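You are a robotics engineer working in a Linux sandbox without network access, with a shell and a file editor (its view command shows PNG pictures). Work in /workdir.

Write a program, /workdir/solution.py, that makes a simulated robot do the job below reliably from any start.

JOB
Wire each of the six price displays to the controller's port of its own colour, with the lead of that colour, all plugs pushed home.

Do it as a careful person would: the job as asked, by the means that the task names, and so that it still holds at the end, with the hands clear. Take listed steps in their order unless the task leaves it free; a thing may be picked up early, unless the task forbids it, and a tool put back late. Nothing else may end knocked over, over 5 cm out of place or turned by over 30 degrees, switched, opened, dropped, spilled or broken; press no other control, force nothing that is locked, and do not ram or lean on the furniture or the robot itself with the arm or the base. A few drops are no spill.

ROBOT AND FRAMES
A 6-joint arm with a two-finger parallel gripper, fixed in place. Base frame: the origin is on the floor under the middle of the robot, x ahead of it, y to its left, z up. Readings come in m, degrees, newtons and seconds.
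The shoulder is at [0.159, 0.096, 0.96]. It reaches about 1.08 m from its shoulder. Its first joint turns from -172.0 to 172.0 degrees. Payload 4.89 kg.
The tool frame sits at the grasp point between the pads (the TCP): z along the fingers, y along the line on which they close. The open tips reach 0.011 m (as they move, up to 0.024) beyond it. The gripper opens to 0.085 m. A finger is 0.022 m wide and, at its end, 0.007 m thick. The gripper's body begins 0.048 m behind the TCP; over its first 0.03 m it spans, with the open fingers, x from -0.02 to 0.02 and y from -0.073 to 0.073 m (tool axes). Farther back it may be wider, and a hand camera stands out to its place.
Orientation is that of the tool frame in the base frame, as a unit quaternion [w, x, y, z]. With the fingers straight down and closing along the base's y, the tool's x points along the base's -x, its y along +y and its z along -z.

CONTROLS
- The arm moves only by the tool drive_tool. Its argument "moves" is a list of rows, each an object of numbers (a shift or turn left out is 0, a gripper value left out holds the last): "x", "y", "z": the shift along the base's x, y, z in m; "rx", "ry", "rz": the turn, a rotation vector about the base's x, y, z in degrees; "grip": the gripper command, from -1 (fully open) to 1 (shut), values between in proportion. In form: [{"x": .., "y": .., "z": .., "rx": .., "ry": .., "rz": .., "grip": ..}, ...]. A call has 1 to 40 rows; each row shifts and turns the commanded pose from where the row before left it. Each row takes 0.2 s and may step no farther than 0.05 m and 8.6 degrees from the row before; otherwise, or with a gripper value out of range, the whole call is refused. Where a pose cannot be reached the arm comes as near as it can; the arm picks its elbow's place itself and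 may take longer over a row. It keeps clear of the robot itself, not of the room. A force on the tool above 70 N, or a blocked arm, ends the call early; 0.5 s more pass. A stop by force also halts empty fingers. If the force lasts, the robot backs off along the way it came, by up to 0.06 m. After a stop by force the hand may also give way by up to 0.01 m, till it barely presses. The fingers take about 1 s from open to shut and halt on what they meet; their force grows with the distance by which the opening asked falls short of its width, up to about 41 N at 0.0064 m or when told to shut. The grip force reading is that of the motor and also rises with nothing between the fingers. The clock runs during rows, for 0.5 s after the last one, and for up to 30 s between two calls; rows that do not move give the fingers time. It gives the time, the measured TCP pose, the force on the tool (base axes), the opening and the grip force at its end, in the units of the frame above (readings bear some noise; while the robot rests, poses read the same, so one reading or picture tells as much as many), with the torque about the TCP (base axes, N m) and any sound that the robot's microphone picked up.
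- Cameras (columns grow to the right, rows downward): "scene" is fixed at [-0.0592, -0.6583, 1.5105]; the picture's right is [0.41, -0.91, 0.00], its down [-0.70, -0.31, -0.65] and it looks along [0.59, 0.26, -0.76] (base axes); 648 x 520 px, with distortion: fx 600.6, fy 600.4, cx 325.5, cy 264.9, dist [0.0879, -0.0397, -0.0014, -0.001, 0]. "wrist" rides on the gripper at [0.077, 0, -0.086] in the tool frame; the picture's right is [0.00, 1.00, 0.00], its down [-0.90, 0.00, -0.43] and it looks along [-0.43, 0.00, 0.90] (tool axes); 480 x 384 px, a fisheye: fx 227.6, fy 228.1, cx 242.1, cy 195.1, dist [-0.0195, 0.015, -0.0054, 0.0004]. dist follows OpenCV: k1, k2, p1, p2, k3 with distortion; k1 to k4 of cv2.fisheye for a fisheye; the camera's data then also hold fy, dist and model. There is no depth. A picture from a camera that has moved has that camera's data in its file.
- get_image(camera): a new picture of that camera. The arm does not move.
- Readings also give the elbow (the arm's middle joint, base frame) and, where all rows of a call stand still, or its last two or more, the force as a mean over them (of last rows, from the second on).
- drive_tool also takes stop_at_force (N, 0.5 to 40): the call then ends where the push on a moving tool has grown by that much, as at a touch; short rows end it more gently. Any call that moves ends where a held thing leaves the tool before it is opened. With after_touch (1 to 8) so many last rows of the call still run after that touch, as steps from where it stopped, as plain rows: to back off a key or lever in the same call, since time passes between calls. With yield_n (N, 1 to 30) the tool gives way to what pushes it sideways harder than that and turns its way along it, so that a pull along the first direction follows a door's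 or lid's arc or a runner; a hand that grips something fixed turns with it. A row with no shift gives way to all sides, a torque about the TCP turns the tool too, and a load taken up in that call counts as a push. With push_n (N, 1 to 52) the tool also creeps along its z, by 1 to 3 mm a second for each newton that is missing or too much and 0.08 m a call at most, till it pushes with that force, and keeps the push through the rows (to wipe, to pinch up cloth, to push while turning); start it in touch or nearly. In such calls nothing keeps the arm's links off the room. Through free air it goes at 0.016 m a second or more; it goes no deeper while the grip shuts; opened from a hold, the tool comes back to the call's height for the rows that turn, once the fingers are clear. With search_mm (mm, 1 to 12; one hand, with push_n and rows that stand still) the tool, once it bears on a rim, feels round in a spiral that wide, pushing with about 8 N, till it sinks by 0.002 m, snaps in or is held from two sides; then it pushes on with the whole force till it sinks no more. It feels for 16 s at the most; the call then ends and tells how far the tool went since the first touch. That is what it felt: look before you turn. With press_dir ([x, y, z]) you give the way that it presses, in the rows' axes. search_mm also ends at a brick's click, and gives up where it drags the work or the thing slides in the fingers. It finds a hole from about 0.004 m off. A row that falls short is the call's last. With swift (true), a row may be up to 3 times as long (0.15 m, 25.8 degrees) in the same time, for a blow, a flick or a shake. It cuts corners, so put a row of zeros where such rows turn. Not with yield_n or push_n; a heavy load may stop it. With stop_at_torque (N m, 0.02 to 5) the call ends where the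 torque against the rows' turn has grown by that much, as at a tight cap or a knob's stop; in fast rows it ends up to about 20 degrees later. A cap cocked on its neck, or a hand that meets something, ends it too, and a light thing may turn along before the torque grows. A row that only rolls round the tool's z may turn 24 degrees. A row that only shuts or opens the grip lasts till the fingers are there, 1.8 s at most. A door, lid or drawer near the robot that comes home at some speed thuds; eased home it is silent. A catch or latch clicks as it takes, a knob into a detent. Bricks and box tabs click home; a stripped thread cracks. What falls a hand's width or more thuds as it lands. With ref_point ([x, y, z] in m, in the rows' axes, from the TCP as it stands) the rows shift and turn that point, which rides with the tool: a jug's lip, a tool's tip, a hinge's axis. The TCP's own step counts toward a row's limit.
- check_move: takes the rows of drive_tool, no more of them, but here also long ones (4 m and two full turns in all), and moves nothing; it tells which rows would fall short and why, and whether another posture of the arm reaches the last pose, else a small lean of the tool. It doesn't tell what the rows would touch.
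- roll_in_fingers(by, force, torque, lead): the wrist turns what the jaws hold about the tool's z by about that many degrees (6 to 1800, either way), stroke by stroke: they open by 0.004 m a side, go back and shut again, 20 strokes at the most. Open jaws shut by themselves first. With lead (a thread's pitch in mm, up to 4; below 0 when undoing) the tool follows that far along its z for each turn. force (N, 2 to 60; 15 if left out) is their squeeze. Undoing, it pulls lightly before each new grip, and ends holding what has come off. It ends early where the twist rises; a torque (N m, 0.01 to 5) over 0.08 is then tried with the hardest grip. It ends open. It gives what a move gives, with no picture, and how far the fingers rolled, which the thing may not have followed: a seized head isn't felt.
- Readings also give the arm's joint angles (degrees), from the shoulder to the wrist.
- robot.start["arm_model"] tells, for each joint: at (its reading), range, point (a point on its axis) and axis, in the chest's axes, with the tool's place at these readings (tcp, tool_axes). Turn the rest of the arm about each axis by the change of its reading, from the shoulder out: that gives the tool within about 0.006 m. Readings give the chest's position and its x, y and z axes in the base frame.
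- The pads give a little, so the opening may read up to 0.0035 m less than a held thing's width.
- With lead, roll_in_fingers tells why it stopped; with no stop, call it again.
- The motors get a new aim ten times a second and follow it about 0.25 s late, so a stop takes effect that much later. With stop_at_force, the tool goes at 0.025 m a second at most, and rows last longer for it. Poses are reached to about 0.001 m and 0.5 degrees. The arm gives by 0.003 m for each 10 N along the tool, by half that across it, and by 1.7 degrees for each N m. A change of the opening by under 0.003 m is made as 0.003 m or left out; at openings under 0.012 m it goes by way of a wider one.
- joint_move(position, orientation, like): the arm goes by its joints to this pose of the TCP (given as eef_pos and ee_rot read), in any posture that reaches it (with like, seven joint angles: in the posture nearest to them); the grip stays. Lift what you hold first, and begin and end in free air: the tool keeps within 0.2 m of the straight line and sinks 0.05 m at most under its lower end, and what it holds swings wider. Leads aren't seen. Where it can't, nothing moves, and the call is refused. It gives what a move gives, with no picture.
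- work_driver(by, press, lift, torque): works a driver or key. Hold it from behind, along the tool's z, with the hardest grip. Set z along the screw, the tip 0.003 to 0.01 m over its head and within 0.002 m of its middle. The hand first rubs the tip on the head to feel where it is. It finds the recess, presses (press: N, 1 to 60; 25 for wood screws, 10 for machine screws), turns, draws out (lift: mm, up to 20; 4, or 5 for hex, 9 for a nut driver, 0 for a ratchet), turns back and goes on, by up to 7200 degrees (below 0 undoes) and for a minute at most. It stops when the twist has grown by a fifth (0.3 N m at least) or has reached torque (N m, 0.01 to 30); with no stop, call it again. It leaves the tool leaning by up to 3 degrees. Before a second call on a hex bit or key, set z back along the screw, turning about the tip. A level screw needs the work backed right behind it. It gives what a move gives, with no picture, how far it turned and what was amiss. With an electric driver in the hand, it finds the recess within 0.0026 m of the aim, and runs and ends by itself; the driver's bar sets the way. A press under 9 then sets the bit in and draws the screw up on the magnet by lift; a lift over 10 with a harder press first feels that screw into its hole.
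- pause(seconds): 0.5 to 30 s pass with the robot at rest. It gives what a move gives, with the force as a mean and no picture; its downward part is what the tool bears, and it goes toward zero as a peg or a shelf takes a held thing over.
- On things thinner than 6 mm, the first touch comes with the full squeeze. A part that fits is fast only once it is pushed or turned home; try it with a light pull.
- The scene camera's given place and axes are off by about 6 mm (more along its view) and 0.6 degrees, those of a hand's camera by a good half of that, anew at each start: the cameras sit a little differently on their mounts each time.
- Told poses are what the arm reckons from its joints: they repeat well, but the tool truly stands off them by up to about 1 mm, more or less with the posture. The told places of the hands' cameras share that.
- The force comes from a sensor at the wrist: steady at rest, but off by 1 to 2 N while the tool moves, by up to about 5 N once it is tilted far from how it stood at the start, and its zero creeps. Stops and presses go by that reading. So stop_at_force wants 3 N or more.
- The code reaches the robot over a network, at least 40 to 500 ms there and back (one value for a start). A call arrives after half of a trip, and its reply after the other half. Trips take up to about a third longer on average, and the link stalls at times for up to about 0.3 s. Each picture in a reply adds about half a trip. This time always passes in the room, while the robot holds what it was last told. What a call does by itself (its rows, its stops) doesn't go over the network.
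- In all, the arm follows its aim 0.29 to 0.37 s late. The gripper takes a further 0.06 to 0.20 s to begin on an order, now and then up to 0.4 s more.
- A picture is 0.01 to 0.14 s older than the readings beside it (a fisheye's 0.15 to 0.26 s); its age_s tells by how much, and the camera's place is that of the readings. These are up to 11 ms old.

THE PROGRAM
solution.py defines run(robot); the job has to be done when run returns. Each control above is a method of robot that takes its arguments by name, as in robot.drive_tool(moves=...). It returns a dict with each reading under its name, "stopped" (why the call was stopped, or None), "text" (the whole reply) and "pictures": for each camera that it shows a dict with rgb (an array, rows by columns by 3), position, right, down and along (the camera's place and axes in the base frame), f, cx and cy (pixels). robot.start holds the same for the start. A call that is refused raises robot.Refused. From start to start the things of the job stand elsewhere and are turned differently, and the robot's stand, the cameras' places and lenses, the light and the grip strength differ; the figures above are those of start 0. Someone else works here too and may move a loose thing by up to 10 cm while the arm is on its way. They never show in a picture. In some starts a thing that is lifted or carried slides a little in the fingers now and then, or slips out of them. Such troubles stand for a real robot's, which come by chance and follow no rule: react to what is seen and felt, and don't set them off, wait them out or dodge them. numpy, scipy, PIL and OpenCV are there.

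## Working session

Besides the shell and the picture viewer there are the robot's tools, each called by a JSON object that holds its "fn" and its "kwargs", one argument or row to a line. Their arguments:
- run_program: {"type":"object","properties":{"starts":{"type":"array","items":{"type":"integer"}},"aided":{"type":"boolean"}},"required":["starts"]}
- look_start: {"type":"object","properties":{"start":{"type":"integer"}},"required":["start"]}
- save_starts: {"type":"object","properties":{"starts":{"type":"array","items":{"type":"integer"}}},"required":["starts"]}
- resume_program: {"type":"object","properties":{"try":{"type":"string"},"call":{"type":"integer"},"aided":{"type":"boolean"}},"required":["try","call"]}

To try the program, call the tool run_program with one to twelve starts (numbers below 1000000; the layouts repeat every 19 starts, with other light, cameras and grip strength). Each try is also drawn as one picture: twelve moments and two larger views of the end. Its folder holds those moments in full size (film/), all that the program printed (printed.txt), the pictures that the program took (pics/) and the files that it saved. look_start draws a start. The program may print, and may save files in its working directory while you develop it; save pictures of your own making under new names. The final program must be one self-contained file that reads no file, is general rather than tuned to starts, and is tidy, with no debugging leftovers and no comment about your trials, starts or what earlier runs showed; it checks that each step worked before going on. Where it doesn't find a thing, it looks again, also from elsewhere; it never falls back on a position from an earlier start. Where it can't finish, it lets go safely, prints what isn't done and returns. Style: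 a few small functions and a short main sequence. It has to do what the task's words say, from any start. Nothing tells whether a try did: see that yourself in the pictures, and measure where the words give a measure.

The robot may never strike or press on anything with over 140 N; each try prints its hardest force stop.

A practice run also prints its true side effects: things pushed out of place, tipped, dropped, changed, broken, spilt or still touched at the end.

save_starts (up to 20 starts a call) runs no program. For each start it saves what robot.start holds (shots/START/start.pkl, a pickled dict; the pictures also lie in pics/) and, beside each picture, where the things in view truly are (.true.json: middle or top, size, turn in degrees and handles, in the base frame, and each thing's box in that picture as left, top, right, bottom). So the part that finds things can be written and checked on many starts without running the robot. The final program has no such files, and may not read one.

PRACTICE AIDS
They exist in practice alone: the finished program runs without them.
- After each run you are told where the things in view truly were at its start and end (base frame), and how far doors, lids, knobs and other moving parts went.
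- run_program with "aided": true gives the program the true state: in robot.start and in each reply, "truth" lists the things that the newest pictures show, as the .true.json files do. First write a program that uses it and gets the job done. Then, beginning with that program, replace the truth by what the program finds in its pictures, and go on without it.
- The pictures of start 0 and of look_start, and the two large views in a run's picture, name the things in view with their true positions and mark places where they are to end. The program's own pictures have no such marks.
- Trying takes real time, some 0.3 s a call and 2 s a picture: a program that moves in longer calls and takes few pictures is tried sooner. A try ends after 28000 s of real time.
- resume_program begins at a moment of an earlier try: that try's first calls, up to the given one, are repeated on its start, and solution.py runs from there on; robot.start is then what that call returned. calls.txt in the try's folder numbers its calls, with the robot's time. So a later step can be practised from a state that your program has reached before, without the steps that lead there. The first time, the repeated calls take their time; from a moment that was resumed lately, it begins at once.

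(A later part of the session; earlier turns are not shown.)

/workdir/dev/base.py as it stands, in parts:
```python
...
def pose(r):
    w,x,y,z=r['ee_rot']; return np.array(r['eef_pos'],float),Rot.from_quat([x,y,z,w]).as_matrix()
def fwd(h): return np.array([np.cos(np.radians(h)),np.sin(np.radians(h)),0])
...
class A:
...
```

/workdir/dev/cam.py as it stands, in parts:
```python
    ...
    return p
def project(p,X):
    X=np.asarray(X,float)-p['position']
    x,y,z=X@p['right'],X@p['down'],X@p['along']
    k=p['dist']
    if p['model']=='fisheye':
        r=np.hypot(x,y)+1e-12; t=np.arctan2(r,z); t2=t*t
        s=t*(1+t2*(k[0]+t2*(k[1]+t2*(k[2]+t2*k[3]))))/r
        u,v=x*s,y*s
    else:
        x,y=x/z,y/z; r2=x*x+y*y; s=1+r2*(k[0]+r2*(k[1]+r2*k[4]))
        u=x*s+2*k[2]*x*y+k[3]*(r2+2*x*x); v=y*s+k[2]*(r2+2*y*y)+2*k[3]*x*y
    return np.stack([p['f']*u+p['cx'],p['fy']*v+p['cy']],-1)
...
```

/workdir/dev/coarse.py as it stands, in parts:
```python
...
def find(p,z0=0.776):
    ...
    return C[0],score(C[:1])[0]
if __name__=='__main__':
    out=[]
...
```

View /workdir/v/a.png

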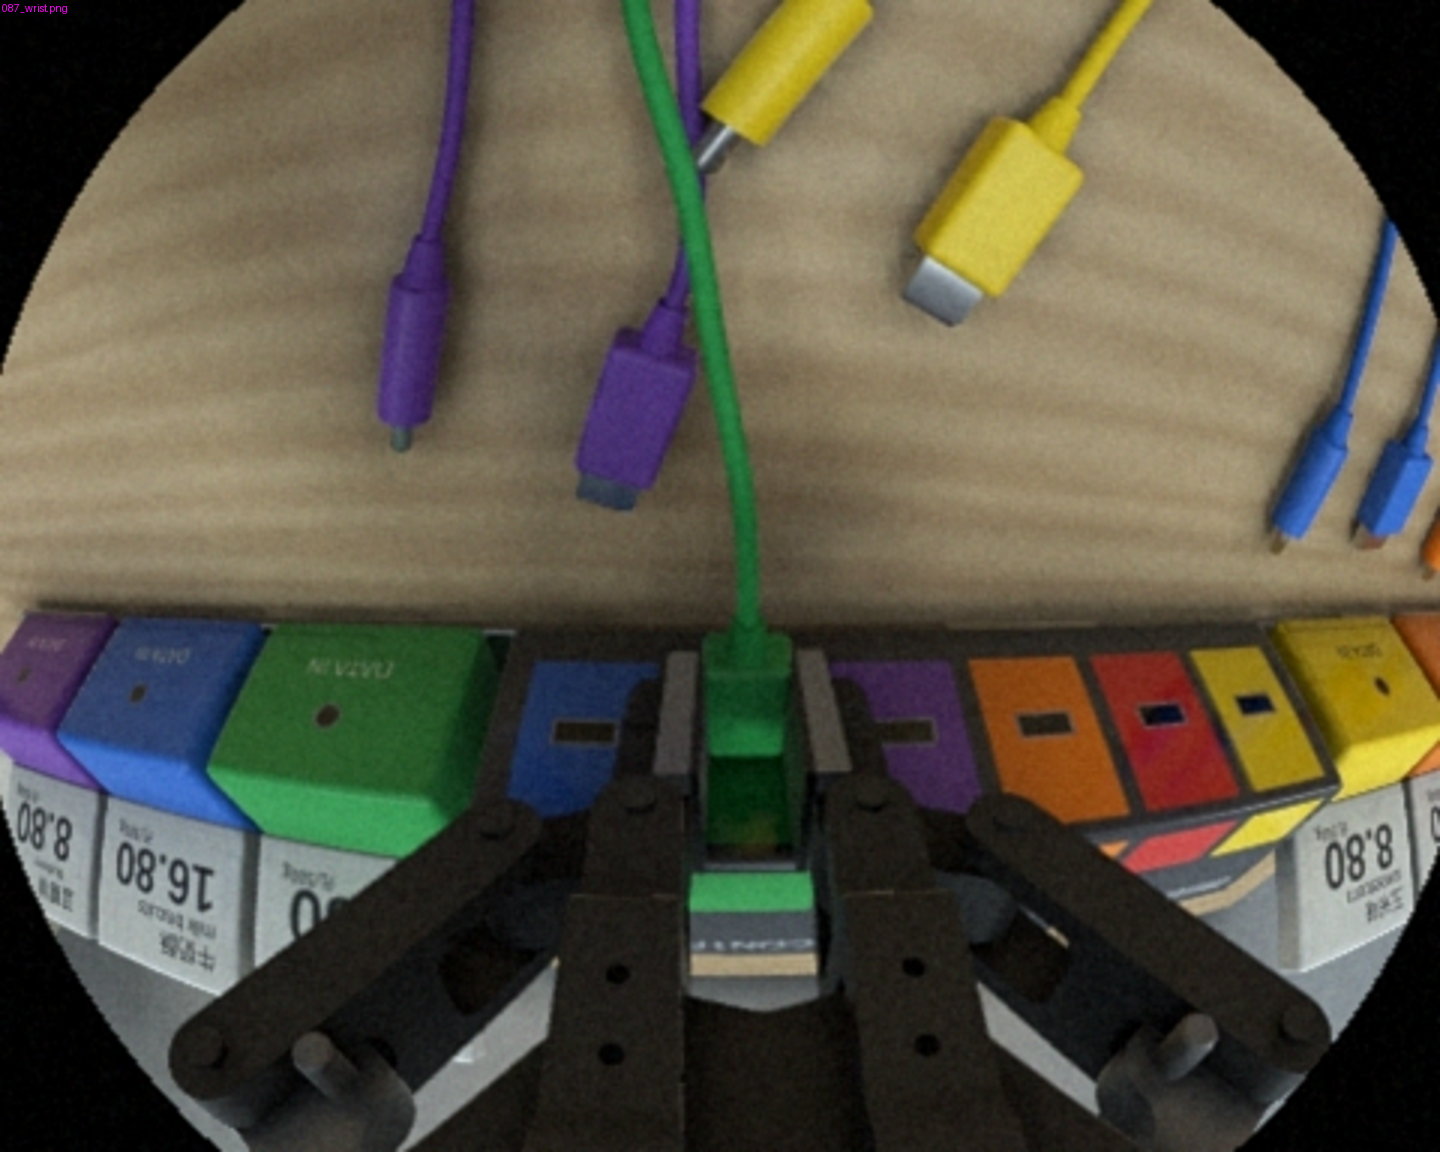

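```bash
cd /workdir; cat dev/base.py - > solution.py <<'EOF'
import io, contextlib
def quiet(f,*a,**k):
    with contextlib.redirect_stdout(io.StringIO()): return f(*a,**k)
def run(robot):
    r=robot.pause(seconds=0.5); robot.start.update(r)
    a=A(robot); f=fwd(-90)
    base=np.array([0.4635,-0.584,0.7973]); R0=a.R.copy()
    tip=np.array([0,-0.031,-0.0213])
    def trial(dx,dz,yaw=0,pit=0,roll=0,search=0):
        D=Rot.from_rotvec([pit,roll,yaw],degrees=True).as_matrix()
        p=base+[dx/1000,0,dz/1000]+tip-D@tip
        quiet(a.go,p,D@R0); quiet(a.go,p,D@R0)
        p0=pose(a.r)[0]-(tip-D@tip)-base
        if search: r=quiet(a.drive,[{}]*3,push_n=22,press_dir=list(f),search_mm=search)
        else: r=quiet(a.go,p+0.021*f,step=0.002,still=2)
        print((dx,dz,yaw,pit,roll,search),'at',np.round(p0*1000,1),'->',np.round((np.array(r['eef_pos'])-base)*1000,1),r['force'],r.get('heard'),r['stopped'],r['t'], r['text'].split('chest axes')[1][50:] if search else '')
        fm=0
        for k in range(3):
            r2=quiet(a.go,a.p-0.007*f,step=0.002)
            if r2.get('heard'): print('    out',k,r2['force'],r2.get('heard'))
    r=quiet(a.go,base+0.021*f,step=0.002); print(r.get('heard'))
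    for k in range(16):
        r=quiet(a.go,a.p-0.001*f); print('pull',k,r['eef_pos'][1],r['force'][1],r.get('heard'))
    for dx,dz in[(1,0),(2,0),(3,0),(-1,0),(-2,0),(-3,0),(0,1),(0,2),(0,3),(0,-1),(0,-2),(0,-3)]: trial(dx,dz)
    for y,p,ro in[(4,0,0),(8,0,0),(0,4,0),(0,8,0),(0,-8,0),(0,0,5),(0,0,10)]: trial(0,0,y,p,ro)
    for dx,dz in[(0,0),(2,2),(0,-3),(0,4)]: trial(dx,dz,search=5)
EOF
```

```text
(no output)
```

{"fn": "resume_program", "kwargs": {
  "try": "004_start0",
  "call": 45
}}

```text
start 0: the program ran to its end; ended at 373 s after 156 calls; force stops 0; side effects: pd green lead flat is still touched; picture: runs/006_start0/film.png
truly, at the start (base frame, m): red lead middle [0.707, -0.385, 0.744]; red flat plug middle [0.663, -0.496, 0.746], turned 148.0 degrees; red round plug middle [0.624, -0.474, 0.746], turned 148.0 degrees; orange lead middle [0.705, -0.457, 0.743]; orange flat plug middle [0.746, -0.57, 0.745], turned -172.0 degrees; orange round plug middle [0.703, -0.579, 0.746], turned -169.0 degrees; yellow lead middle [0.551, -0.41, 0.743]; yellow flat plug middle [0.504, -0.52, 0.745], turned 153.0 degrees; yellow round plug middle [0.469, -0.499, 0.746], turned 145.0 degrees; green lead middle [0.182, -0.381, 0.742]; green flat plug middle [0.264, -0.47, 0.745], turned -148.0 degrees; green round plug middle [0.227, -0.493, 0.746], turned -148.0 degrees; blue lead middle [0.618, -0.45, 0.743]; blue flat plug middle [0.651, -0.567, 0.745], turned -173.0 degrees; blue round plug middle [0.609, -0.57, 0.746], turned 179.0 degrees; purple lead middle [0.44, -0.437, 0.742]
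truly, at the end (base frame, m): red lead middle [0.707, -0.385, 0.744]; red flat plug middle [0.663, -0.496, 0.746], turned 148.0 degrees; red round plug middle [0.624, -0.474, 0.746], turned 148.0 degrees; orange lead middle [0.705, -0.457, 0.743]; orange flat plug middle [0.746, -0.57, 0.745], turned -172.0 degrees; orange round plug middle [0.703, -0.579, 0.746], turned -169.0 degrees; yellow lead middle [0.551, -0.41, 0.743]; yellow flat plug middle [0.504, -0.52, 0.745], turned 153.0 degrees; yellow round plug middle [0.469, -0.499, 0.746], turned 145.0 degrees; green lead middle [0.39, -0.454, 0.752]; green flat plug middle [0.464, -0.585, 0.777], turned 180.0 degrees; green round plug middle [0.232, -0.501, 0.746], turned 117.0 degrees; blue lead middle [0.618, -0.45, 0.743]; blue flat plug middle [0.651, -0.567, 0.745], turned -173.0 degrees; blue round plug middle [0.609, -0.57, 0.746], turned 179.0 degrees; purple lead middle [0.44, -0.437, 0.742]
[ 0.6 -5.2  3.7] [-3.4, 27.7, 4.6] None None 181.4 
(0, -1, 0, 0, 0, 0) at [ 0.1  6.2 -1.2] -> [ 0.5 -9.5  0.1] [-2.9, 13.2, 4.9] None None 193.5 
(0, -2, 0, 0, 0, 0) at [ 0.9  7.1 -2.2] -> [ 0.5 -9.4 -0.2] [-2.2, 12.2, 5.8] None None 205.6 
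(0, -3, 0, 0, 0, 0) at [ 0.2  8.4 -2.8] -> [ 0.7 -5.8 -1.4] [-3.8, 21.5, 6.1] None None 217.8 
(0, 0, 4, 0, 0, 0) at [ 0.1  8.9 -0.3] -> [-1.6 -8.9  0.1] [-3.3, 10.4, 0.5] None None 229.9 
(0, 0, 8, 0, 0, 0) at [-0.2  9.4  0.4] -> [-3.7 -8.8  0.1] [-1.1, 8.7, 0.9] None None 242.2 
(0, 0, 0, 4, 0, 0) at [0.  9.8 0.4] -> [  0.5 -10.1   2.2] [-1.0, 7.1, 0.2] None None 254.6 
(0, 0, 0, 8, 0, 0) at [ 0.8 11.4  0.1] -> [  0.4 -10.5   4.1] [-0.4, 7.4, 1.6] None None 266.7 
(0, 0, 0, -8, 0, 0) at [ 0.3 11.4  0.1] -> [ 0.5 -4.4 -4.5] [-2.2, 6.4, -0.3] None None 279.2 
(0, 0, 0, 0, 5, 0) at [-0.2 12.5  0.3] -> [ 2.3 -6.8  0. ] [-0.4, 4.8, 1.2] None None 291.4 
(0, 0, 0, 0, 10, 0) at [-0.4 13.4 -0.1] -> [ 4.5 -6.4 -0.4] [-0.9, 3.5, 0.4] None None 303.6 
(0, 0, 0, 0, 0, 5) at [ 0.3 13.9  0.7] -> [  0.4 -15.4   1.9] [-0.9, 1.7, 1.4] snap stopped in row 3: it sank and bears again, or is held from two sides; the commanded pose is now the measured one 319.9 .0, 0.0001, 1.0]]
heard: snap
stopped in row 3: it sank and bears again, or is held from two sides; the commanded pose is now the measured one
    out 1 [-1.0, -1.4, 0.6] pop
(2, 2, 0, 0, 0, 5) at [ 1.5 -0.1  2.2] -> [  0.5 -15.5   2. ] [0.3, 0.5, 0.1] snap stopped in row 3: it sank and bears again, or is held from two sides; the commanded pose is now the measured one 334.0 0.0, 1.0]]
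heard: snap
stopped in row 3: it sank and bears again, or is held from two sides; the commanded pose is now the measured one
    out 1 [-0.9, -1.2, -0.2] pop
(0, -3, 0, 0, 0, 5) at [ 0.3  0.8 -3.3] -> [  0.9 -15.9   2.6] [-0.9, 1.9, 1.8] snap stopped in row 3: it sank and bears again, or is held from two sides; the commanded pose is now the measured one 349.7 .0, 0.0001, 1.0]]
heard: snap
stopped in row 3: it sank and bears again, or is held from two sides; the commanded pose is now the measured one
    out 1 [-0.5, -0.9, -0.3] pop
(0, 4, 0, 0, 0, 5) at [0.2 0.  3.8] -> [  0.8 -15.5   2.2] [-1.2, 2.1, 0.1] snap stopped in row 3: it sank and bears again, or is held from two sides; the commanded pose is now the measured one 366.7 .0, 0.0001, 1.0]]
heard: snap
stopped in row 3: it sank and bears again, or is held from two sides; the commanded pose is now the measured one
    out 1 [-0.9, -1.2, -0.2] pop
```

```bash
cd /workdir; cat runs/006_start0/printed.txt
```

```text
snap
pull 0 -0.5978 16.2 None
pull 1 -0.5978 16.3 None
pull 2 -0.5977 13.5 None
pull 3 -0.5977 9.7 None
pull 4 -0.5976 6.8 None
pull 5 -0.5975 2.8 None
pull 6 -0.5975 0.0 None
pull 7 -0.5974 -3.0 None
pull 8 -0.5972 -6.5 None
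pull 9 -0.5972 -6.8 None
pull 10 -0.5967 -8.5 None
pull 11 -0.5949 -9.0 None
pull 12 -0.5941 -9.2 None
pull 13 -0.5902 1.2 pop
pull 14 -0.5901 0.1 None
pull 15 -0.5889 -0.4 None
(1, 0, 0, 0, 0, 0) at [ 1.5 -0.1 -0.1] -> [  0.7 -14.    0. ] [-4.5, 18.1, 3.5] snap None 84.4 
    out 1 [-1.9, 0.1, -2.3] pop
(2, 0, 0, 0, 0, 0) at [ 2.2  1.3 -0.2] -> [ 2.7 -5.2  0.8] [-5.5, 41.6, 8.0] None None 96.5 
(3, 0, 0, 0, 0, 0) at [ 3.3  1.7 -0.3] -> [ 3.1 -5.4  0.8] [-7.5, 40.9, 6.5] None None 108.7 
(-1, 0, 0, 0, 0, 0) at [-1.2  2.6  0. ] -> [ -0.1 -14.   -0.1] [-1.5, 13.1, 1.8] snap None 120.8 
    out 1 [-1.3, -0.5, -0.7] pop
(-2, 0, 0, 0, 0, 0) at [-1.7  3.1 -0.1] -> [-1.3 -5.4  0.8] [-2.2, 35.8, 7.1] None None 132.9 
(-3, 0, 0, 0, 0, 0) at [-3.1  4.  -0.3] -> [-2.4 -5.3  1. ] [-4.5, 34.4, 7.4] None None 145.0 
(0, 1, 0, 0, 0, 0) at [0.4 4.8 0.8] -> [  0.3 -13.5   0.2] [-0.7, 7.7, -1.4] snap None 157.2 
    out 1 [-1.5, -1.4, -0.7] pop
(0, 2, 0, 0, 0, 0) at [0.6 5.1 1.9] -> [  0.4 -12.9   0.3] [-0.1, 7.2, -3.2] snap None 169.3 
    out 1 [-1.1, -0.9, -0.8] pop
(0, 3, 0, 0, 0, 0) at [0.5 6.2 2.9] -> [ 0.6 -5.2  3.7] [-3.4, 27.7, 4.6] None None 181.4 
(0, -1, 0, 0, 0, 0) at [ 0.1  6.2 -1.2] -> [ 0.5 -9.5  0.1] [-2.9, 13.2, 4.9] None None 193.5 
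(0, -2, 0, 0, 0, 0) at [ 0.9  7.1 -2.2] -> [ 0.5 -9.4 -0.2] [-2.2, 12.2, 5.8] None None 205.6 
(0, -3, 0, 0, 0, 0) at [ 0.2  8.4 -2.8] -> [ 0.7 -5.8 -1.4] [-3.8, 21.5, 6.1] None None 217.8 
(0, 0, 4, 0, 0, 0) at [ 0.1  8.9 -0.3] -> [-1.6 -8.9  0.1] [-3.3, 10.4, 0.5] None None 229.9 
(0, 0, 8, 0, 0, 0) at [-0.2  9.4  0.4] -> [-3.7 -8.8  0.1] [-1.1, 8.7, 0.9] None None 242.2 
(0, 0, 0, 4, 0, 0) at [0.  9.8 0.4] -> [  0.5 -10.1   2.2] [-1.0, 7.1, 0.2] None None 254.6 
(0, 0, 0, 8, 0, 0) at [ 0.8 11.4  0.1] -> [  0.4 -10.5   4.1] [-0.4, 7.4, 1.6] None None 266.7 
(0, 0, 0, -8, 0, 0) at [ 0.3 11.4  0.1] -> [ 0.5 -4.4 -4.5] [-2.2, 6.4, -0.3] None None 279.2 
(0, 0, 0, 0, 5, 0) at [-0.2 12.5  0.3] -> [ 2.3 -6.8  0. ] [-0.4, 4.8, 1.2] None None 291.4 
(0, 0, 0, 0, 10, 0) at [-0.4 13.4 -0.1] -> [ 4.5 -6.4 -0.4] [-0.9, 3.5, 0.4] None None 303.6 
(0, 0, 0, 0, 0, 5) at [ 0.3 13.9  0.7] -> [  0.4 -15.4   1.9] [-0.9, 1.7, 1.4] snap stopped in row 3: it sank and bears again, or is held from two sides; the commanded pose is now the measured one 319.9 .0, 0.0001, 1.0]]
heard: snap
stopped in row 3: it sank and bears again, or is held from two sides; the commanded pose is now the measured one
    out 1 [-1.0, -1.4, 0.6] pop
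(2, 2, 0, 0, 0, 5) at [ 1.5 -0.1  2.2] -> [  0.5 -15.5   2. ] [0.3, 0.5, 0.1] snap stopped in row 3: it sank and bears again, or is held from two sides; the commanded pose is now the measured one 334.0 0.0, 1.0]]
heard: snap
stopped in row 3: it sank and bears again, or is held from two sides; the commanded pose is now the measured one
    out 1 [-0.9, -1.2, -0.2] pop
(0, -3, 0, 0, 0, 5) at [ 0.3  0.8 -3.3] -> [  0.9 -15.9   2.6] [-0.9, 1.9, 1.8] snap stopped in row 3: it sank and bears again, or is held from two sides; the commanded pose is now the measured one 349.7 .0, 0.0001, 1.0]]
heard: snap
stopped in row 3: it sank and bears again, or is held from two sides; the commanded pose is now the measured one
    out 1 [-0.5, -0.9, -0.3] pop
(0, 4, 0, 0, 0, 5) at [0.2 0.  3.8] -> [  0.8 -15.5   2.2] [-1.2, 2.1, 0.1] snap stopped in row 3: it sank and bears again, or is held from two sides; the commanded pose is now the measured one 366.7 .0, 0.0001, 1.0]]
heard: snap
stopped in row 3: it sank and bears again, or is held from two sides; the commanded pose is now the measured one
    out 1 [-0.9, -1.2, -0.2] pop
```

```bash
cd /workdir
cat > dev/p1.py <<'EOF'
import cv2
import numpy as np
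from scipy.optimize import least_squares
from scipy.spatial.transform import Rotation

HUES = {"red": 2, "orange": 26, "yellow": 51, "green": 135, "blue": 219, "purple": 272}
COLOURS = list(HUES)
UP = np.array([0.0, 0.0, 1.0])
DISPLAYS = np.array([-0.298, -0.224, -0.150, 0.150, 0.224, 0.298])
PORTS = (np.arange(6) - 2.5) * 0.034
HAND_DOWN = np.diag([-1.0, 1.0, -1.0])

def attitude(heading, pitch=0.0, roll=0.0):
    return Rotation.from_euler("ZXY", [heading, roll, -pitch], degrees=True).as_matrix()

def wrap(a):
    return (a + 180) % 360 - 180

class Arm:
    def __init__(self, robot):
        self.robot = robot
        self.read(robot.start)
    def read(self, reply):
        self.reply = reply
        self.pos = np.array(reply["eef_pos"], float)
        self.rot = Rotation.from_quat(np.roll(reply["ee_rot"], -1)).as_matrix()
        heading, roll, pitch = Rotation.from_matrix(self.rot @ HAND_DOWN).as_euler("ZXY", degrees=True)
        joints = reply["joint angles"]
        turn = joints[0] - joints[-1]
        self.att = np.array([turn + wrap(heading - turn), -pitch, roll])
    def move(self, pos, att=None, step=0.04, **options):
        att = self.att if att is None else np.array(att, float)
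        n = int(max(np.linalg.norm(pos - self.pos) / step, np.linalg.norm(att - self.att) / 7.5)) + 1
        rows, at, rot = [], self.pos.copy(), self.rot
        for k in np.linspace(0, 1, n + 1)[1:]:
            shift = np.round(self.pos + k * (pos - self.pos) - at, 4)
            goal = attitude(*(self.att + k * (att - self.att))) @ HAND_DOWN
            turn = np.round(Rotation.from_matrix(goal @ rot.T).as_rotvec(degrees=True), 1)
            at, rot = at + shift, Rotation.from_rotvec(turn, degrees=True).as_matrix() @ rot
            rows.append(dict(zip(("x", "y", "z", "rx", "ry", "rz"), map(float, [*shift, *turn]))))
        self.read(self.robot.drive_tool(moves=rows + [{}], **options))
        print('move',np.round((self.pos-pos)*1000,1),np.round(self.att-att,1),self.reply['stopped'],self.reply['joint angles'])
EOF
python3 - <<'EOF'
import re
cam=open('/workdir/dev/cam.py').read(); co=open('/workdir/dev/coarse.py').read()
src=open('/workdir/dev/p1.py').read()+cam[cam.index('def project'):]+co[co.index('DISP='):co.index("if __name__")]+'''
def run(robot):
    import pickle
    a=Arm(robot)
    c,s=find(robot.start['pictures']['scene']); h=np.degrees(c[2]); o=np.array([c[0],c[1],c[3]]); B=attitude(h)
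    log=[]
    def view(v,u,z,yaw,pitch,roll):
        a.move(o+B@[v,-u,z],(h+yaw,pitch,roll)); p=robot.get_image(camera='wrist')['pictures']['wrist']; log.append((a.pos,a.rot,p)); return p
    a.move(np.r_[(o+B@[-.1,0,0])[:2],max(a.pos[2],1.0)],(h,10,0))
    p=view(-.09,0,.15,0,10,0)
    c,s=find(p); print(c,s); h=np.degrees(c[2]); o=np.array([c[0],c[1],c[3]]); B=attitude(h)
    for V in [(-.04,0,.07,0,20,0),(-.06,0,.05,0,35,0),(-.05,-.03,.08,45,10,0),(-.05,-.2,.08,0,20,0),(-.04,-.02,.08,0,10,25),(-.04,.02,.08,0,10,-25),(-.05,.2,.08,0,20,0),(-.05,.03,.08,-45,10,0),(-.06,0,.1,0,-15,0),
              (-.04,.22,.17,0,5,0),(-.04,0,.17,0,5,0),(-.04,-.2,.17,0,10,0)]: view(*V)
    pickle.dump(log,open('log.pkl','wb'))
'''
open('/workdir/solution.py','w').write(src)
EOF
```

```text
(no output)
```

{"fn": "run_program", "kwargs": {
  "starts": [0,2,3,9,11,15]
}}

```text
start 0: the program ran to its end; ended at 40 s after 27 calls; force stops 0; side effects: none; picture: runs/007_start0/film.png
truly, at the start (base frame, m): red lead middle [0.707, -0.385, 0.744]; red flat plug middle [0.663, -0.496, 0.746], turned 148.0 degrees; red round plug middle [0.624, -0.474, 0.746], turned 148.0 degrees; orange lead middle [0.705, -0.457, 0.743]; orange flat plug middle [0.746, -0.57, 0.745], turned -172.0 degrees; orange round plug middle [0.703, -0.579, 0.746], turned -169.0 degrees; yellow lead middle [0.551, -0.41, 0.743]; yellow flat plug middle [0.504, -0.52, 0.745], turned 153.0 degrees; yellow round plug middle [0.469, -0.499, 0.746], turned 145.0 degrees; green lead middle [0.182, -0.381, 0.742]; green flat plug middle [0.264, -0.47, 0.745], turned -148.0 degrees; green round plug middle [0.227, -0.493, 0.746], turned -148.0 degrees; blue lead middle [0.618, -0.45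, 0.743]; blue flat plug middle [0.651, -0.567, 0.745], turned -173.0 degrees; blue round plug middle [0.609, -0.57, 0.746], turned 179.0 degrees; purple lead middle [0.44, -0.437, 0.742]
truly, at the end (base frame, m): red lead middle [0.707, -0.385, 0.744]; red flat plug middle [0.663, -0.496, 0.746], turned 148.0 degrees; red round plug middle [0.624, -0.474, 0.746], turned 148.0 degrees; orange lead middle [0.705, -0.457, 0.743]; orange flat plug middle [0.746, -0.57, 0.745], turned -172.0 degrees; orange round plug middle [0.703, -0.579, 0.746], turned -169.0 degrees; yellow lead middle [0.551, -0.41, 0.743]; yellow flat plug middle [0.504, -0.52, 0.745], turned 153.0 degrees; yellow round plug middle [0.469, -0.499, 0.746], turned 145.0 degrees; green lead middle [0.182, -0.381, 0.742]; green flat plug middle [0.264, -0.47, 0.745], turned -148.0 degrees; green round plug middle [0.227, -0.493, 0.746], turned -148.0 degrees; blue lead middle [0.618, -0.45, 0.743]; blue flat plug middle [0.651, -0.567, 0.745], turned -173.0 degrees; blue round plug middle [0.609, -0.57, 0.746], turned 179.0 degrees; purple lead middle [0.44, -0.437, 0.742]
move [ 0.1 -0.4  0. ] [-0.  -0.1 -0.1] None [-57.7, 26.0, 0.0, 69.8, 104.1, 95.4, 32.2]
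move [-0.7  0.1 -0.3] [ 0.1 -0.1 -0.1] None [-58.2, 32.6, 0.0, 82.9, 123.9, 95.3, 31.7]
[ 0.51205189 -0.62279663 -1.55309949  0.776     ] 11.861212
move [0.1 0.2 0.6] [0.  0.3 0.4] None [-59.5, 38.0, 0.0, 92.0, 148.0, 99.5, 27.9]
move [ 0.5 -0.4 -0.6] [-0.  -0.1 -0.3] None [-55.8, 40.6, 0.0, 101.4, 172.1, 108.5, 28.1]
move [-0.1  0.3  0.3] [-0.2  0.2  0.3] None [-61.3, 38.6, 0.0, 84.4, 132.6, 86.7, -16.8]
move [-0.2  0.7 -0.2] [-0.3 -0.2 -0. ] None [-46.3, 53.8, 0.0, 59.2, 127.8, 103.3, 41.1]
move [-0.2 -0.3  0.5] [ 0.1 -0.   0.1] None [-67.5, 36.9, 0.0, 94.7, 150.9, 71.0, 26.7]
move [ 0.8 -0.3 -0.3] [-0.   0.2  0.1] None [-55.6, 44.6, 0.0, 73.1, 112.5, 116.4, 32.3]
move [-0.4  0.4  0.3] [-0.1  0.1 -0.2] None [-77.1, 25.4, 0.0, 113.1, 158.2, 94.2, 11.1]
move [ 0.1  0.  -0.5] [ 0.3 -0.2 -0.1] None [-61.3, 37.7, 0.0, 84.2, 125.0, 99.4, 72.1]
move [-0.1 -0.5  0.7] [-0.2  0.  -0.1] None [-64.2, 43.8, 0.0, 66.0, 96.1, 83.7, 24.2]
move [ 0.1  0.6 -0.3] [-0.1  0.3  0.2] None [-80.5, 20.3, 0.0, 97.2, 122.6, 90.6, 8.5]
move [-0.  -0.1 -0.4] [ 0.4 -0.3 -0.1] None [-62.0, 34.4, 0.0, 75.2, 113.7, 92.2, 26.6]
move [ 0.1 -0.4  0.3] [-0.2  0.1  0.1] None [-48.7, 53.9, 0.0, 41.8, 103.5, 96.4, 40.1]

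start 2: the program ran to its end; ended at 37 s after 27 calls; force stops 0; side effects: none; picture: runs/007_start2/film.png
truly, at the start (base frame, m): red lead middle [0.242, 0.758, 0.742]; red flat plug middle [0.36, 0.731, 0.745], turned -113.0 degrees; red round plug middle [0.343, 0.69, 0.746], turned -113.0 degrees; orange lead middle [0.369, 0.825, 0.742]; orange flat plug middle [0.476, 0.768, 0.745], turned -128.0 degrees; orange round plug middle [0.449, 0.734, 0.746], turned -128.0 degrees; yellow lead middle [0.298, 0.469, 0.742]; yellow flat plug middle [0.408, 0.519, 0.745], turned -76.0 degrees; yellow round plug middle [0.419, 0.476, 0.746], turned -76.0 degrees; green lead middle [0.33, 0.286, 0.743]; green flat plug middle [0.449, 0.277, 0.745], turned -105.0 degrees; green round plug middle [0.441, 0.233, 0.746], turned -106.0 degrees; blue lead middle [0.333, 0.596, 0.742]; blue flat plug middle [0.454, 0.609, 0.745], turned -95.0 degrees; blue round plug middle [0.45, 0.565, 0.746], turned -95.0 degrees; purple lead middle [0.327, 0.35, 0.743]
truly, at the end (base frame, m): red lead middle [0.242, 0.758, 0.742]; red flat plug middle [0.36, 0.731, 0.745], turned -113.0 degrees; red round plug middle [0.343, 0.69, 0.746], turned -113.0 degrees; orange lead middle [0.369, 0.825, 0.742]; orange flat plug middle [0.476, 0.768, 0.745], turned -128.0 degrees; orange round plug middle [0.449, 0.734, 0.746], turned -128.0 degrees; yellow lead middle [0.298, 0.469, 0.742]; yellow flat plug middle [0.408, 0.519, 0.745], turned -76.0 degrees; yellow round plug middle [0.419, 0.476, 0.746], turned -76.0 degrees; green lead middle [0.33, 0.286, 0.743]; green flat plug middle [0.449, 0.277, 0.745], turned -105.0 degrees; blue lead middle [0.333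, 0.596, 0.742]; blue flat plug middle [0.454, 0.609, 0.745], turned -95.0 degrees; blue round plug middle [0.45, 0.565, 0.746], turned -95.0 degrees; purple lead middle [0.327, 0.35, 0.743]; purple flat plug middle [0.444, 0.395, 0.745], turned -76.0 degrees
move [0.2 0.  0.4] [ 0.2 -0.1 -0. ] None [48.1, 21.3, 0.0, 79.7, 107.7, 97.3, 47.6]
move [-0.1  0.3 -0.4] [-0.2 -0.   0.1] None [47.5, 27.8, 0.0, 90.2, 124.8, 97.3, 47.4]
[0.53087779 0.55921557 0.02198273 0.776     ] 11.175144
move [-0.4 -0.3  0.1] [-0.  -0.1 -0.3] None [46.2, 35.9, 0.0, 94.7, 144.8, 104.1, 43.3]
move [0.5 0.5 0.2] [-0.1  0.3  0.3] None [51.3, 39.1, 0.0, 102.5, 166.3, 116.1, 44.4]
move [-0.3 -0.9 -0.3] [ 0.1 -0.1  0.1] None [43.5, 35.9, 0.0, 89.5, 135.3, 89.4, -2.8]
move [ 0.1  0.3 -0.1] [ 0.2  0.2 -0.3] None [56.9, 55.7, 0.0, 54.6, 121.9, 106.7, 53.8]
move [ 0.2  0.2 -0.1] [-0.4 -0.1  0.2] None [38.1, 33.8, 0.0, 102.1, 159.6, 76.7, 42.2]
move [ 0.2 -0.4  0.2] [ 0.1 -0.2  0.1] None [48.4, 42.6, 0.0, 74.7, 105.6, 114.1, 47.2]
move [-0.3  0.4  0.2] [ 0.1  0.3 -0.2] None [30.6, 19.1, 0.0, 122.9, 159.7, 99.8, 27.6]
move [-0.8  0.2 -0.5] [ 0.2 -0.2 -0.1] None [43.6, 34.5, 0.0, 89.0, 123.9, 99.8, 87.1]
move [ 0.6 -0.4  0.4] [-0.3  0.3  0. ] None [39.2, 38.5, 0.0, 75.8, 102.7, 81.0, 37.3]
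move [ 0.3  0.2 -0.5] [-0.1 -0.3 -0. ] None [24.7, 11.0, 0.0, 109.3, 124.6, 91.9, 23.4]
move [0.3 0.3 0.5] [-0.1 -0.4 -0.2] None [42.5, 30.6, 0.0, 80.9, 114.9, 93.2, 41.2]
move [-0.9 -0.3 -0.6] [ 0.1  0.4 -0. ] None [54.1, 54.8, 0.0, 40.0, 101.2, 98.2, 52.2]

start 3: the program ran to its end; ended at 36 s after 27 calls; force stops 0; side effects: none; picture: runs/007_start3/film.png
truly, at the start (base frame, m): red lead middle [0.644, 0.249, 0.742]; red flat plug middle [0.759, 0.286, 0.745], turned -83.0 degrees; red round plug middle [0.765, 0.242, 0.746], turned -83.0 degrees; orange lead middle [0.597, 0.348, 0.742]; orange flat plug middle [0.71, 0.392, 0.745], turned -79.0 degrees; orange round plug middle [0.719, 0.349, 0.746], turned -79.0 degrees; yellow lead middle [0.592, 0.095, 0.742]; yellow flat plug middle [0.711, 0.116, 0.745], turned -90.0 degrees; yellow round plug middle [0.711, 0.072, 0.746], turned -90.0 degrees; green lead middle [0.583, -0.103, 0.743]; green flat plug middle [0.706, -0.108, 0.745], turned -106.0 degrees; green round plug middle [0.691, -0.156, 0.746], turned -99.0 degrees; blue lead middle [0.661, 0.188, 0.742]; blue flat plug middle [0.781, 0.202, 0.745], turned -93.0 degrees; blue round plug middle [0.778, 0.158, 0.746], turned -93.0 degrees; purple lead middle [0.577, -0.102, 0.744]
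truly, at the end (base frame, m): red lead middle [0.644, 0.249, 0.742]; red flat plug middle [0.759, 0.286, 0.745], turned -83.0 degrees; red round plug middle [0.765, 0.242, 0.746], turned -83.0 degrees; orange lead middle [0.597, 0.348, 0.742]; orange flat plug middle [0.71, 0.392, 0.745], turned -79.0 degrees; orange round plug middle [0.719, 0.349, 0.746], turned -79.0 degrees; yellow lead middle [0.592, 0.095, 0.742]; yellow flat plug middle [0.711, 0.116, 0.745], turned -90.0 degrees; yellow round plug middle [0.711, 0.072, 0.746], turned -90.0 degrees; green lead middle [0.583, -0.103, 0.743]; green flat plug middle [0.706, -0.108, 0.745], turned -106.0 degrees; green round plug middle [0.691, -0.156, 0.746], turned -99.0 degrees; blue lead middle [0.661, 0.188, 0.742]; blue flat plug middle [0.781, 0.202, 0.745], turned -93.0 degrees; blue round plug middle [0.778, 0.158, 0.746], turned -93.0 degrees; purple lead middle [0.577, -0.102, 0.744]
move [-0.4  0.1 -0.6] [ 0.  -0.  -0.2] None [-2.4, 16.4, 0.0, 93.1, 119.5, 89.9, -1.6]
move [-0.3 -0.5  0.2] [-0.1  0.1  0.3] None [-2.6, 22.8, 0.0, 98.7, 131.5, 89.4, -1.7]
[0.81724468 0.12092047 0.00892227 0.776     ] 11.535013
move [0.1 0.8 0.3] [ 0.1 -0.1 -0.1] None [-1.2, 35.9, 0.0, 96.6, 152.3, 89.4, -1.7]
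move [ 0.3 -0.5 -0.6] [ 0.   0.  -0.2] None [-1.5, 37.8, 0.0, 109.3, 182.0, 88.9, -1.9]
move [-0.2  0.1  0.3] [-0.1 -0.1  0.1] None [-1.1, 36.2, 0.0, 87.8, 130.8, 82.7, -46.0]
move [ 0.  -0.1  0. ] [ 0.1  0.2 -0.1] None [16.2, 40.6, 0.0, 85.8, 145.9, 95.4, 14.7]
move [ 0.3 -0.4  0.3] [0.1 0.  0.1] None [-8.2, 36.8, 0.0, 90.9, 134.8, 63.9, -4.9]
move [-0.1  1.   0.2] [-0.   0.1  0. ] None [5.7, 40.0, 0.0, 85.6, 134.4, 115.4, 0.9]
move [-0.2 -0.7 -0.1] [-0.1  0.  -0.3] None [-19.5, 33.2, 0.0, 99.2, 151.5, 83.6, -18.8]
move [-0.   0.1 -0.5] [ 0.  -0.3  0.1] None [-1.3, 36.4, 0.0, 87.8, 131.3, 96.5, 42.8]
move [ 0.3 -0.4  0.7] [-0.2 -0.1  0.2] None [-1.1, 43.4, 0.0, 66.3, 94.8, 90.1, -1.4]
move [-0.   0.4 -0. ] [ 0.2  0.2 -0. ] None [-19.1, 32.2, 0.0, 79.0, 116.0, 88.2, -19.7]
move [-0.3  0.1 -0.7] [ 0.2  0.2 -0. ] None [-1.1, 32.4, 0.0, 78.8, 116.4, 89.9, -1.8]
move [-0.1  0.2  0.5] [-0.3 -0.2 -0.2] None [15.2, 38.5, 0.0, 70.0, 117.9, 92.8, 14.6]

start 9: the program ran to its end; ended at 34 s after 27 calls; force stops 0; side effects: none; picture: runs/007_start9/film.png
truly, at the start (base frame, m): red lead middle [0.484, -0.306, 0.742]; red flat plug middle [0.525, -0.42, 0.745], turned -171.0 degrees; red round plug middle [0.482, -0.427, 0.746], turned -171.0 degrees; orange lead middle [0.574, -0.381, 0.742]; orange flat plug middle [0.615, -0.495, 0.745], turned -170.0 degrees; orange round plug middle [0.572, -0.503, 0.746], turned -170.0 degrees; yellow lead middle [0.304, -0.351, 0.742]; yellow flat plug middle [0.33, -0.469, 0.745], turned -178.0 degrees; yellow round plug middle [0.286, -0.471, 0.746], turned -178.0 degrees; green lead middle [0.061, -0.403, 0.742]; green flat plug middle [0.109, -0.514, 0.745], turned -167.0 degrees; green round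 plug middle [0.066, -0.524, 0.746], turned -167.0 degrees; blue lead middle [0.462, -0.372, 0.744]; blue flat plug middle [0.465, -0.496, 0.745], turned 149.0 degrees; blue round plug middle [0.427, -0.474, 0.746], turned 149.0 degrees; purple lead middle [0.231, -0.367, 0.742]
truly, at the end (base frame, m): red lead middle [0.484, -0.306, 0.742]; red flat plug middle [0.525, -0.42, 0.745], turned -171.0 degrees; red round plug middle [0.482, -0.427, 0.746], turned -171.0 degrees; orange lead middle [0.574, -0.381, 0.742]; orange flat plug middle [0.615, -0.495, 0.745], turned -170.0 degrees; orange round plug middle [0.572, -0.503, 0.746], turned -170.0 degrees; yellow lead middle [0.304, -0.351, 0.742]; yellow flat plug middle [0.33, -0.469, 0.745], turned -178.0 degrees; yellow round plug middle [0.286, -0.471, 0.746], turned -178.0 degrees; green lead middle [0.061, -0.403, 0.742]; green flat plug middle [0.109, -0.514, 0.745], turned -167.0 degrees; green round plug middle [0.066, -0.524, 0.746], turned -167.0 degrees; blue lead middle [0.462, -0.372, 0.744]; blue flat plug middle [0.465, -0.496, 0.745], turned 149.0 degrees; blue round plug middle [0.427, -0.474, 0.746], turned 149.0 degrees; purple lead middle [0.231, -0.367, 0.742]
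move [ 0.3 -0.3  0.2] [-0.1  0.1  0.1] None [-69.8, 4.9, 0.0, 101.7, 116.1, 93.4, 20.0]
move [-0.4  0.5 -0.5] [-0.1  0.1  0.1] None [-70.2, 13.5, 0.0, 111.7, 134.8, 93.3, 19.6]
[ 0.36017664 -0.57014133 -1.56316353  0.776     ] 11.588993
move [0.3 0.1 1.1] [-0.1 -0.5 -0.2] None [-70.6, 24.9, 0.0, 115.5, 158.9, 96.4, 18.1]
move [-0.3 -0.6 -0.8] [ 0.3  0.5 -0.1] None [-67.5, 30.5, 0.0, 125.9, 189.9, 102.5, 17.9]
move [0.4 0.6 0.6] [-0.2  0.1  0.1] None [-72.0, 24.2, 0.0, 109.0, 142.2, 85.3, -27.0]
move [-0.4  0.3 -0.7] [ 0.  -0.1 -0.1] None [-52.8, 36.0, 0.0, 93.4, 145.6, 101.8, 35.0]
move [ 0.4 -0.5  0.4] [0.2 0.  0.3] None [-80.4, 24.0, 0.0, 116.5, 155.4, 67.2, 14.2]
move [ 0.   0.1 -0.2] [ 0.   0.1 -0.2] None [-64.5, 29.3, 0.0, 101.7, 129.6, 117.0, 23.1]
move [ 0.4 -0.5  0.5] [ 0.1 -0.1  0.1] None [-94.6, 15.0, 0.0, 129.7, 164.6, 88.2, -4.8]
move [-0.3  1.2 -0.6] [-0.1  0.  -0.1] None [-72.1, 23.4, 0.0, 109.1, 137.1, 99.0, 62.2]
move [ 0.2 -1.2 -0.1] [-0.  -0.2 -0. ] None [-74.3, 28.2, 0.0, 92.4, 105.9, 86.1, 14.8]
move [-1.1  0.6  0.2] [-0.  -0.1  0.1] None [-96.3, 8.5, 0.0, 112.5, 125.8, 89.3, -6.7]
move [0.8 0.  0.1] [-0.   0.3 -0.1] None [-72.5, 17.9, 0.0, 100.5, 123.4, 91.7, 17.1]
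move [ 0.3 -0.1 -0.2] [-0.2 -0.1 -0. ] None [-55.3, 31.9, 0.0, 80.8, 120.8, 95.5, 34.0]

start 11: the program ran to its end; ended at 41 s after 27 calls; force stops 0; side effects: none; picture: runs/007_start11/film.png
truly, at the start (base frame, m): red lead middle [0.339, -0.389, 0.742]; red flat plug middle [0.393, -0.498, 0.745], turned -164.0 degrees; red round plug middle [0.35, -0.51, 0.746], turned -164.0 degrees; orange lead middle [0.474, -0.357, 0.742]; orange flat plug middle [0.558, -0.445, 0.745], turned -146.0 degrees; orange round plug middle [0.521, -0.469, 0.746], turned -146.0 degrees; yellow lead middle [0.17, -0.65, 0.742]; yellow flat plug middle [0.288, -0.672, 0.745], turned -110.0 degrees; yellow round plug middle [0.273, -0.714, 0.746], turned -112.0 degrees; green lead middle [0.034, -0.728, 0.742]; green flat plug middle [0.125, -0.808, 0.745], turned -142.0 degrees; green round plug middle [0.091, -0.835, 0.746], turned -142.0 degrees; blue lead middle [0.245, -0.555, 0.742]; blue flat plug middle [0.36, -0.594, 0.745], turned -120.0 degrees; blue round plug middle [0.338, -0.633, 0.746], turned -120.0 degrees; purple lead middle [0.116, -0.663, 0.744]
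truly, at the end (base frame, m): red lead middle [0.339, -0.389, 0.742]; red flat plug middle [0.393, -0.498, 0.745], turned -164.0 degrees; red round plug middle [0.35, -0.51, 0.746], turned -164.0 degrees; orange lead middle [0.474, -0.357, 0.742]; orange flat plug middle [0.558, -0.445, 0.745], turned -146.0 degrees; orange round plug middle [0.521, -0.469, 0.746], turned -146.0 degrees; yellow lead middle [0.17, -0.65, 0.742]; yellow flat plug middle [0.288, -0.672, 0.745], turned -110.0 degrees; yellow round plug middle [0.273, -0.714, 0.746], turned -112.0 degrees; green lead middle [0.034, -0.728, 0.742]; green flat plug middle [0.125, -0.808, 0.745], turned -142.0 degrees; green round plug middle [0.091, -0.835, 0.746], turned -142.0 degrees; blue lead middle [0.245, -0.555, 0.742]; blue flat plug middle [0.36, -0.594, 0.745], turned -120.0 degrees; blue round plug middle [0.338, -0.633, 0.746], turned -120.0 degrees; purple lead middle [0.116, -0.663, 0.744]
move [-0.1 -0.2 -0.1] [-0.1 -0.2  0.1] None [-81.3, 20.7, 0.0, 76.0, 104.6, 84.2, -35.5]
move [0.3 0.1 0.3] [-0.1  0.3 -0. ] None [-80.9, 28.2, 0.0, 90.0, 126.6, 84.0, -35.1]
[ 0.37746134 -0.71084743 -0.78766961  0.776     ] 11.908891
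move [-0.5  0.7 -0.1] [ 0.1 -0.2 -0. ] None [-81.3, 37.1, 0.0, 93.1, 146.3, 78.4, -34.6]
move [ 0.6 -0.6 -0.6] [ 0.  -0.1  0. ] None [-85.6, 38.2, 0.0, 105.6, 171.8, 68.2, -35.0]
move [-0.2  0.1  0.1] [ 0.1  0.2 -0.1] None [-79.3, 37.3, 0.0, 84.6, 123.9, 80.0, -79.1]
move [-0.2  0.3  0.5] [0.1 0.1 0.1] None [-65.4, 29.9, 0.0, 105.0, 153.8, 83.0, -19.3]
move [-0.   0.3  0.2] [-0.1 -0.4 -0.1] None [-84.4, 42.0, 0.0, 76.8, 110.2, 64.7, -39.0]
move [ 0.7 -0.7 -0.4] [-0.1  0.4  0.3] None [-73.6, 39.3, 0.0, 91.0, 152.0, 106.0, -33.7]
move [-1.   0.2  0. ] [-0.3 -0.2 -0.2] None [-93.9, 46.9, 0.0, 72.2, 132.6, 75.4, -46.9]
move [0.2 0.1 0.2] [0.1 0.1 0. ] None [-79.2, 38.6, 0.0, 84.6, 133.1, 91.9, 10.6]
move [ 0.2 -0.1  0.4] [ 0.2 -0.  -0. ] None [-75.7, 45.2, 0.0, 63.6, 95.8, 97.7, -29.9]
move [-0.1  0.3 -0.4] [-0.2  0.1  0. ] None [-91.1, 51.1, 0.0, 45.7, 100.3, 86.3, -45.6]
move [ 0.6 -0.2 -0.3] [ 0.2  0.1 -0. ] None [-78.4, 34.4, 0.0, 75.1, 113.8, 87.2, -33.3]
move [-0.3 -0.1  0.5] [ 0.  -0.3  0. ] None [-63.8, 26.1, 0.0, 90.1, 125.4, 86.9, -18.4]

start 15: the program ran to its end; ended at 36 s after 27 calls; force stops 0; side effects: none; picture: runs/007_start15/film.png
truly, at the start (base frame, m): red lead middle [0.595, -0.402, 0.743]; red flat plug middle [0.673, -0.493, 0.746], turned -150.0 degrees; red round plug middle [0.636, -0.516, 0.746], turned -154.0 degrees; orange lead middle [0.716, -0.433, 0.742]; orange flat plug middle [0.793, -0.526, 0.745], turned -145.0 degrees; orange round plug middle [0.754, -0.548, 0.746], turned -156.0 degrees; yellow lead middle [0.423, -0.417, 0.742]; yellow flat plug middle [0.451, -0.535, 0.745], turned -177.0 degrees; yellow round plug middle [0.407, -0.538, 0.746], turned -177.0 degrees; green lead middle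 [0.215, -0.402, 0.742]; green flat plug middle [0.206, -0.523, 0.745], turned 165.0 degrees; green round plug middle [0.163, -0.512, 0.746], turned 165.0 degrees; blue lead middle [0.598, -0.453, 0.743]; blue flat plug middle [0.609, -0.578, 0.745], turned 167.0 degrees; blue round plug middle [0.562, -0.562, 0.746], turned -174.0 degrees; purple lead middle [0.326, -0.389, 0.742]
truly, at the end (base frame, m): red lead middle [0.595, -0.402, 0.743]; red flat plug middle [0.673, -0.493, 0.746], turned -150.0 degrees; red round plug middle [0.636, -0.516, 0.746], turned -154.0 degrees; orange lead middle [0.716, -0.433, 0.742]; orange flat plug middle [0.793, -0.526, 0.745], turned -145.0 degrees; orange round plug middle [0.754, -0.548, 0.746], turned -156.0 degrees; yellow lead middle [0.423, -0.417, 0.742]; yellow flat plug middle [0.451, -0.535, 0.745], turned -177.0 degrees; yellow round plug middle [0.407, -0.538, 0.746], turned -177.0 degrees; green lead middle [0.215, -0.402, 0.742]; green flat plug middle [0.206, -0.523, 0.745], turned 165.0 degrees; green round plug middle [0.163, -0.512, 0.746], turned 165.0 degrees; blue lead middle [0.598, -0.453, 0.743]; blue flat plug middle [0.609, -0.578, 0.745], turned 167.0 degrees; blue round plug middle [0.562, -0.562, 0.746], turned -174.0 degrees; purple lead middle [0.326, -0.389, 0.742]
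move [-0.4  0.1  0.4] [-0.1 -0.2  0. ] None [-62.1, 19.1, 0.0, 87.4, 115.3, 94.4, 27.0]
move [ 0.3  0.1 -0.5] [0.3 0.3 0.2] None [-62.5, 25.4, 0.0, 94.7, 129.4, 94.5, 26.2]
[ 0.46381872 -0.62683196 -1.55230308  0.776     ] 10.97451
move [ 0.5 -0.2  0.4] [-0.1 -0.5 -0. ] None [-63.5, 35.4, 0.0, 96.7, 149.9, 98.3, 24.2]
move [-0.7  0.  -0.2] [ 0.1  0.4 -0.2] None [-60.1, 38.3, 0.0, 107.4, 177.5, 106.4, 24.0]
move [ 0.3  0.2 -0.2] [-0.2 -0.1  0. ] None [-65.0, 35.7, 0.0, 89.7, 134.6, 86.4, -20.6]
move [-0.1  0.1 -0.3] [0.2 0.3 0.2] None [-49.2, 48.9, 0.0, 69.1, 134.0, 102.6, 37.8]
move [ 0.6 -0.2  0.5] [-0.1  0.   0. ] None [-71.6, 34.4, 0.0, 99.0, 151.4, 69.8, 22.8]
move [-0.6 -0.2  0.1] [-0.2 -0.1 -0.1] None [-59.0, 41.1, 0.0, 79.9, 117.1, 116.5, 28.7]
move [0.5 0.2 0. ] [ 0.1  0.1 -0.1] None [-82.3, 23.9, 0.0, 115.8, 159.8, 92.3, 6.1]
move [-0.5  0.7 -0.1] [-0.1 -0.3 -0. ] None [-65.2, 34.7, 0.0, 89.7, 128.0, 99.1, 68.5]
move [ 0.5 -0.5  0.4] [0.1 0.3 0.2] None [-67.6, 40.4, 0.0, 72.0, 98.7, 84.6, 20.6]
move [-0.1 -0.2 -0.2] [ 0.1 -0.1 -0.3] None [-85.1, 19.0, 0.0, 98.9, 122.8, 90.6, 3.8]
move [-0.1  0.2 -0.9] [-0.   0.  -0.2] None [-65.6, 30.9, 0.0, 81.0, 116.5, 92.1, 23.2]
move [-0.  -0.3  0.5] [-0.1 -0.   0.3] None [-51.5, 47.6, 0.0, 53.5, 109.3, 95.8, 37.1]
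```

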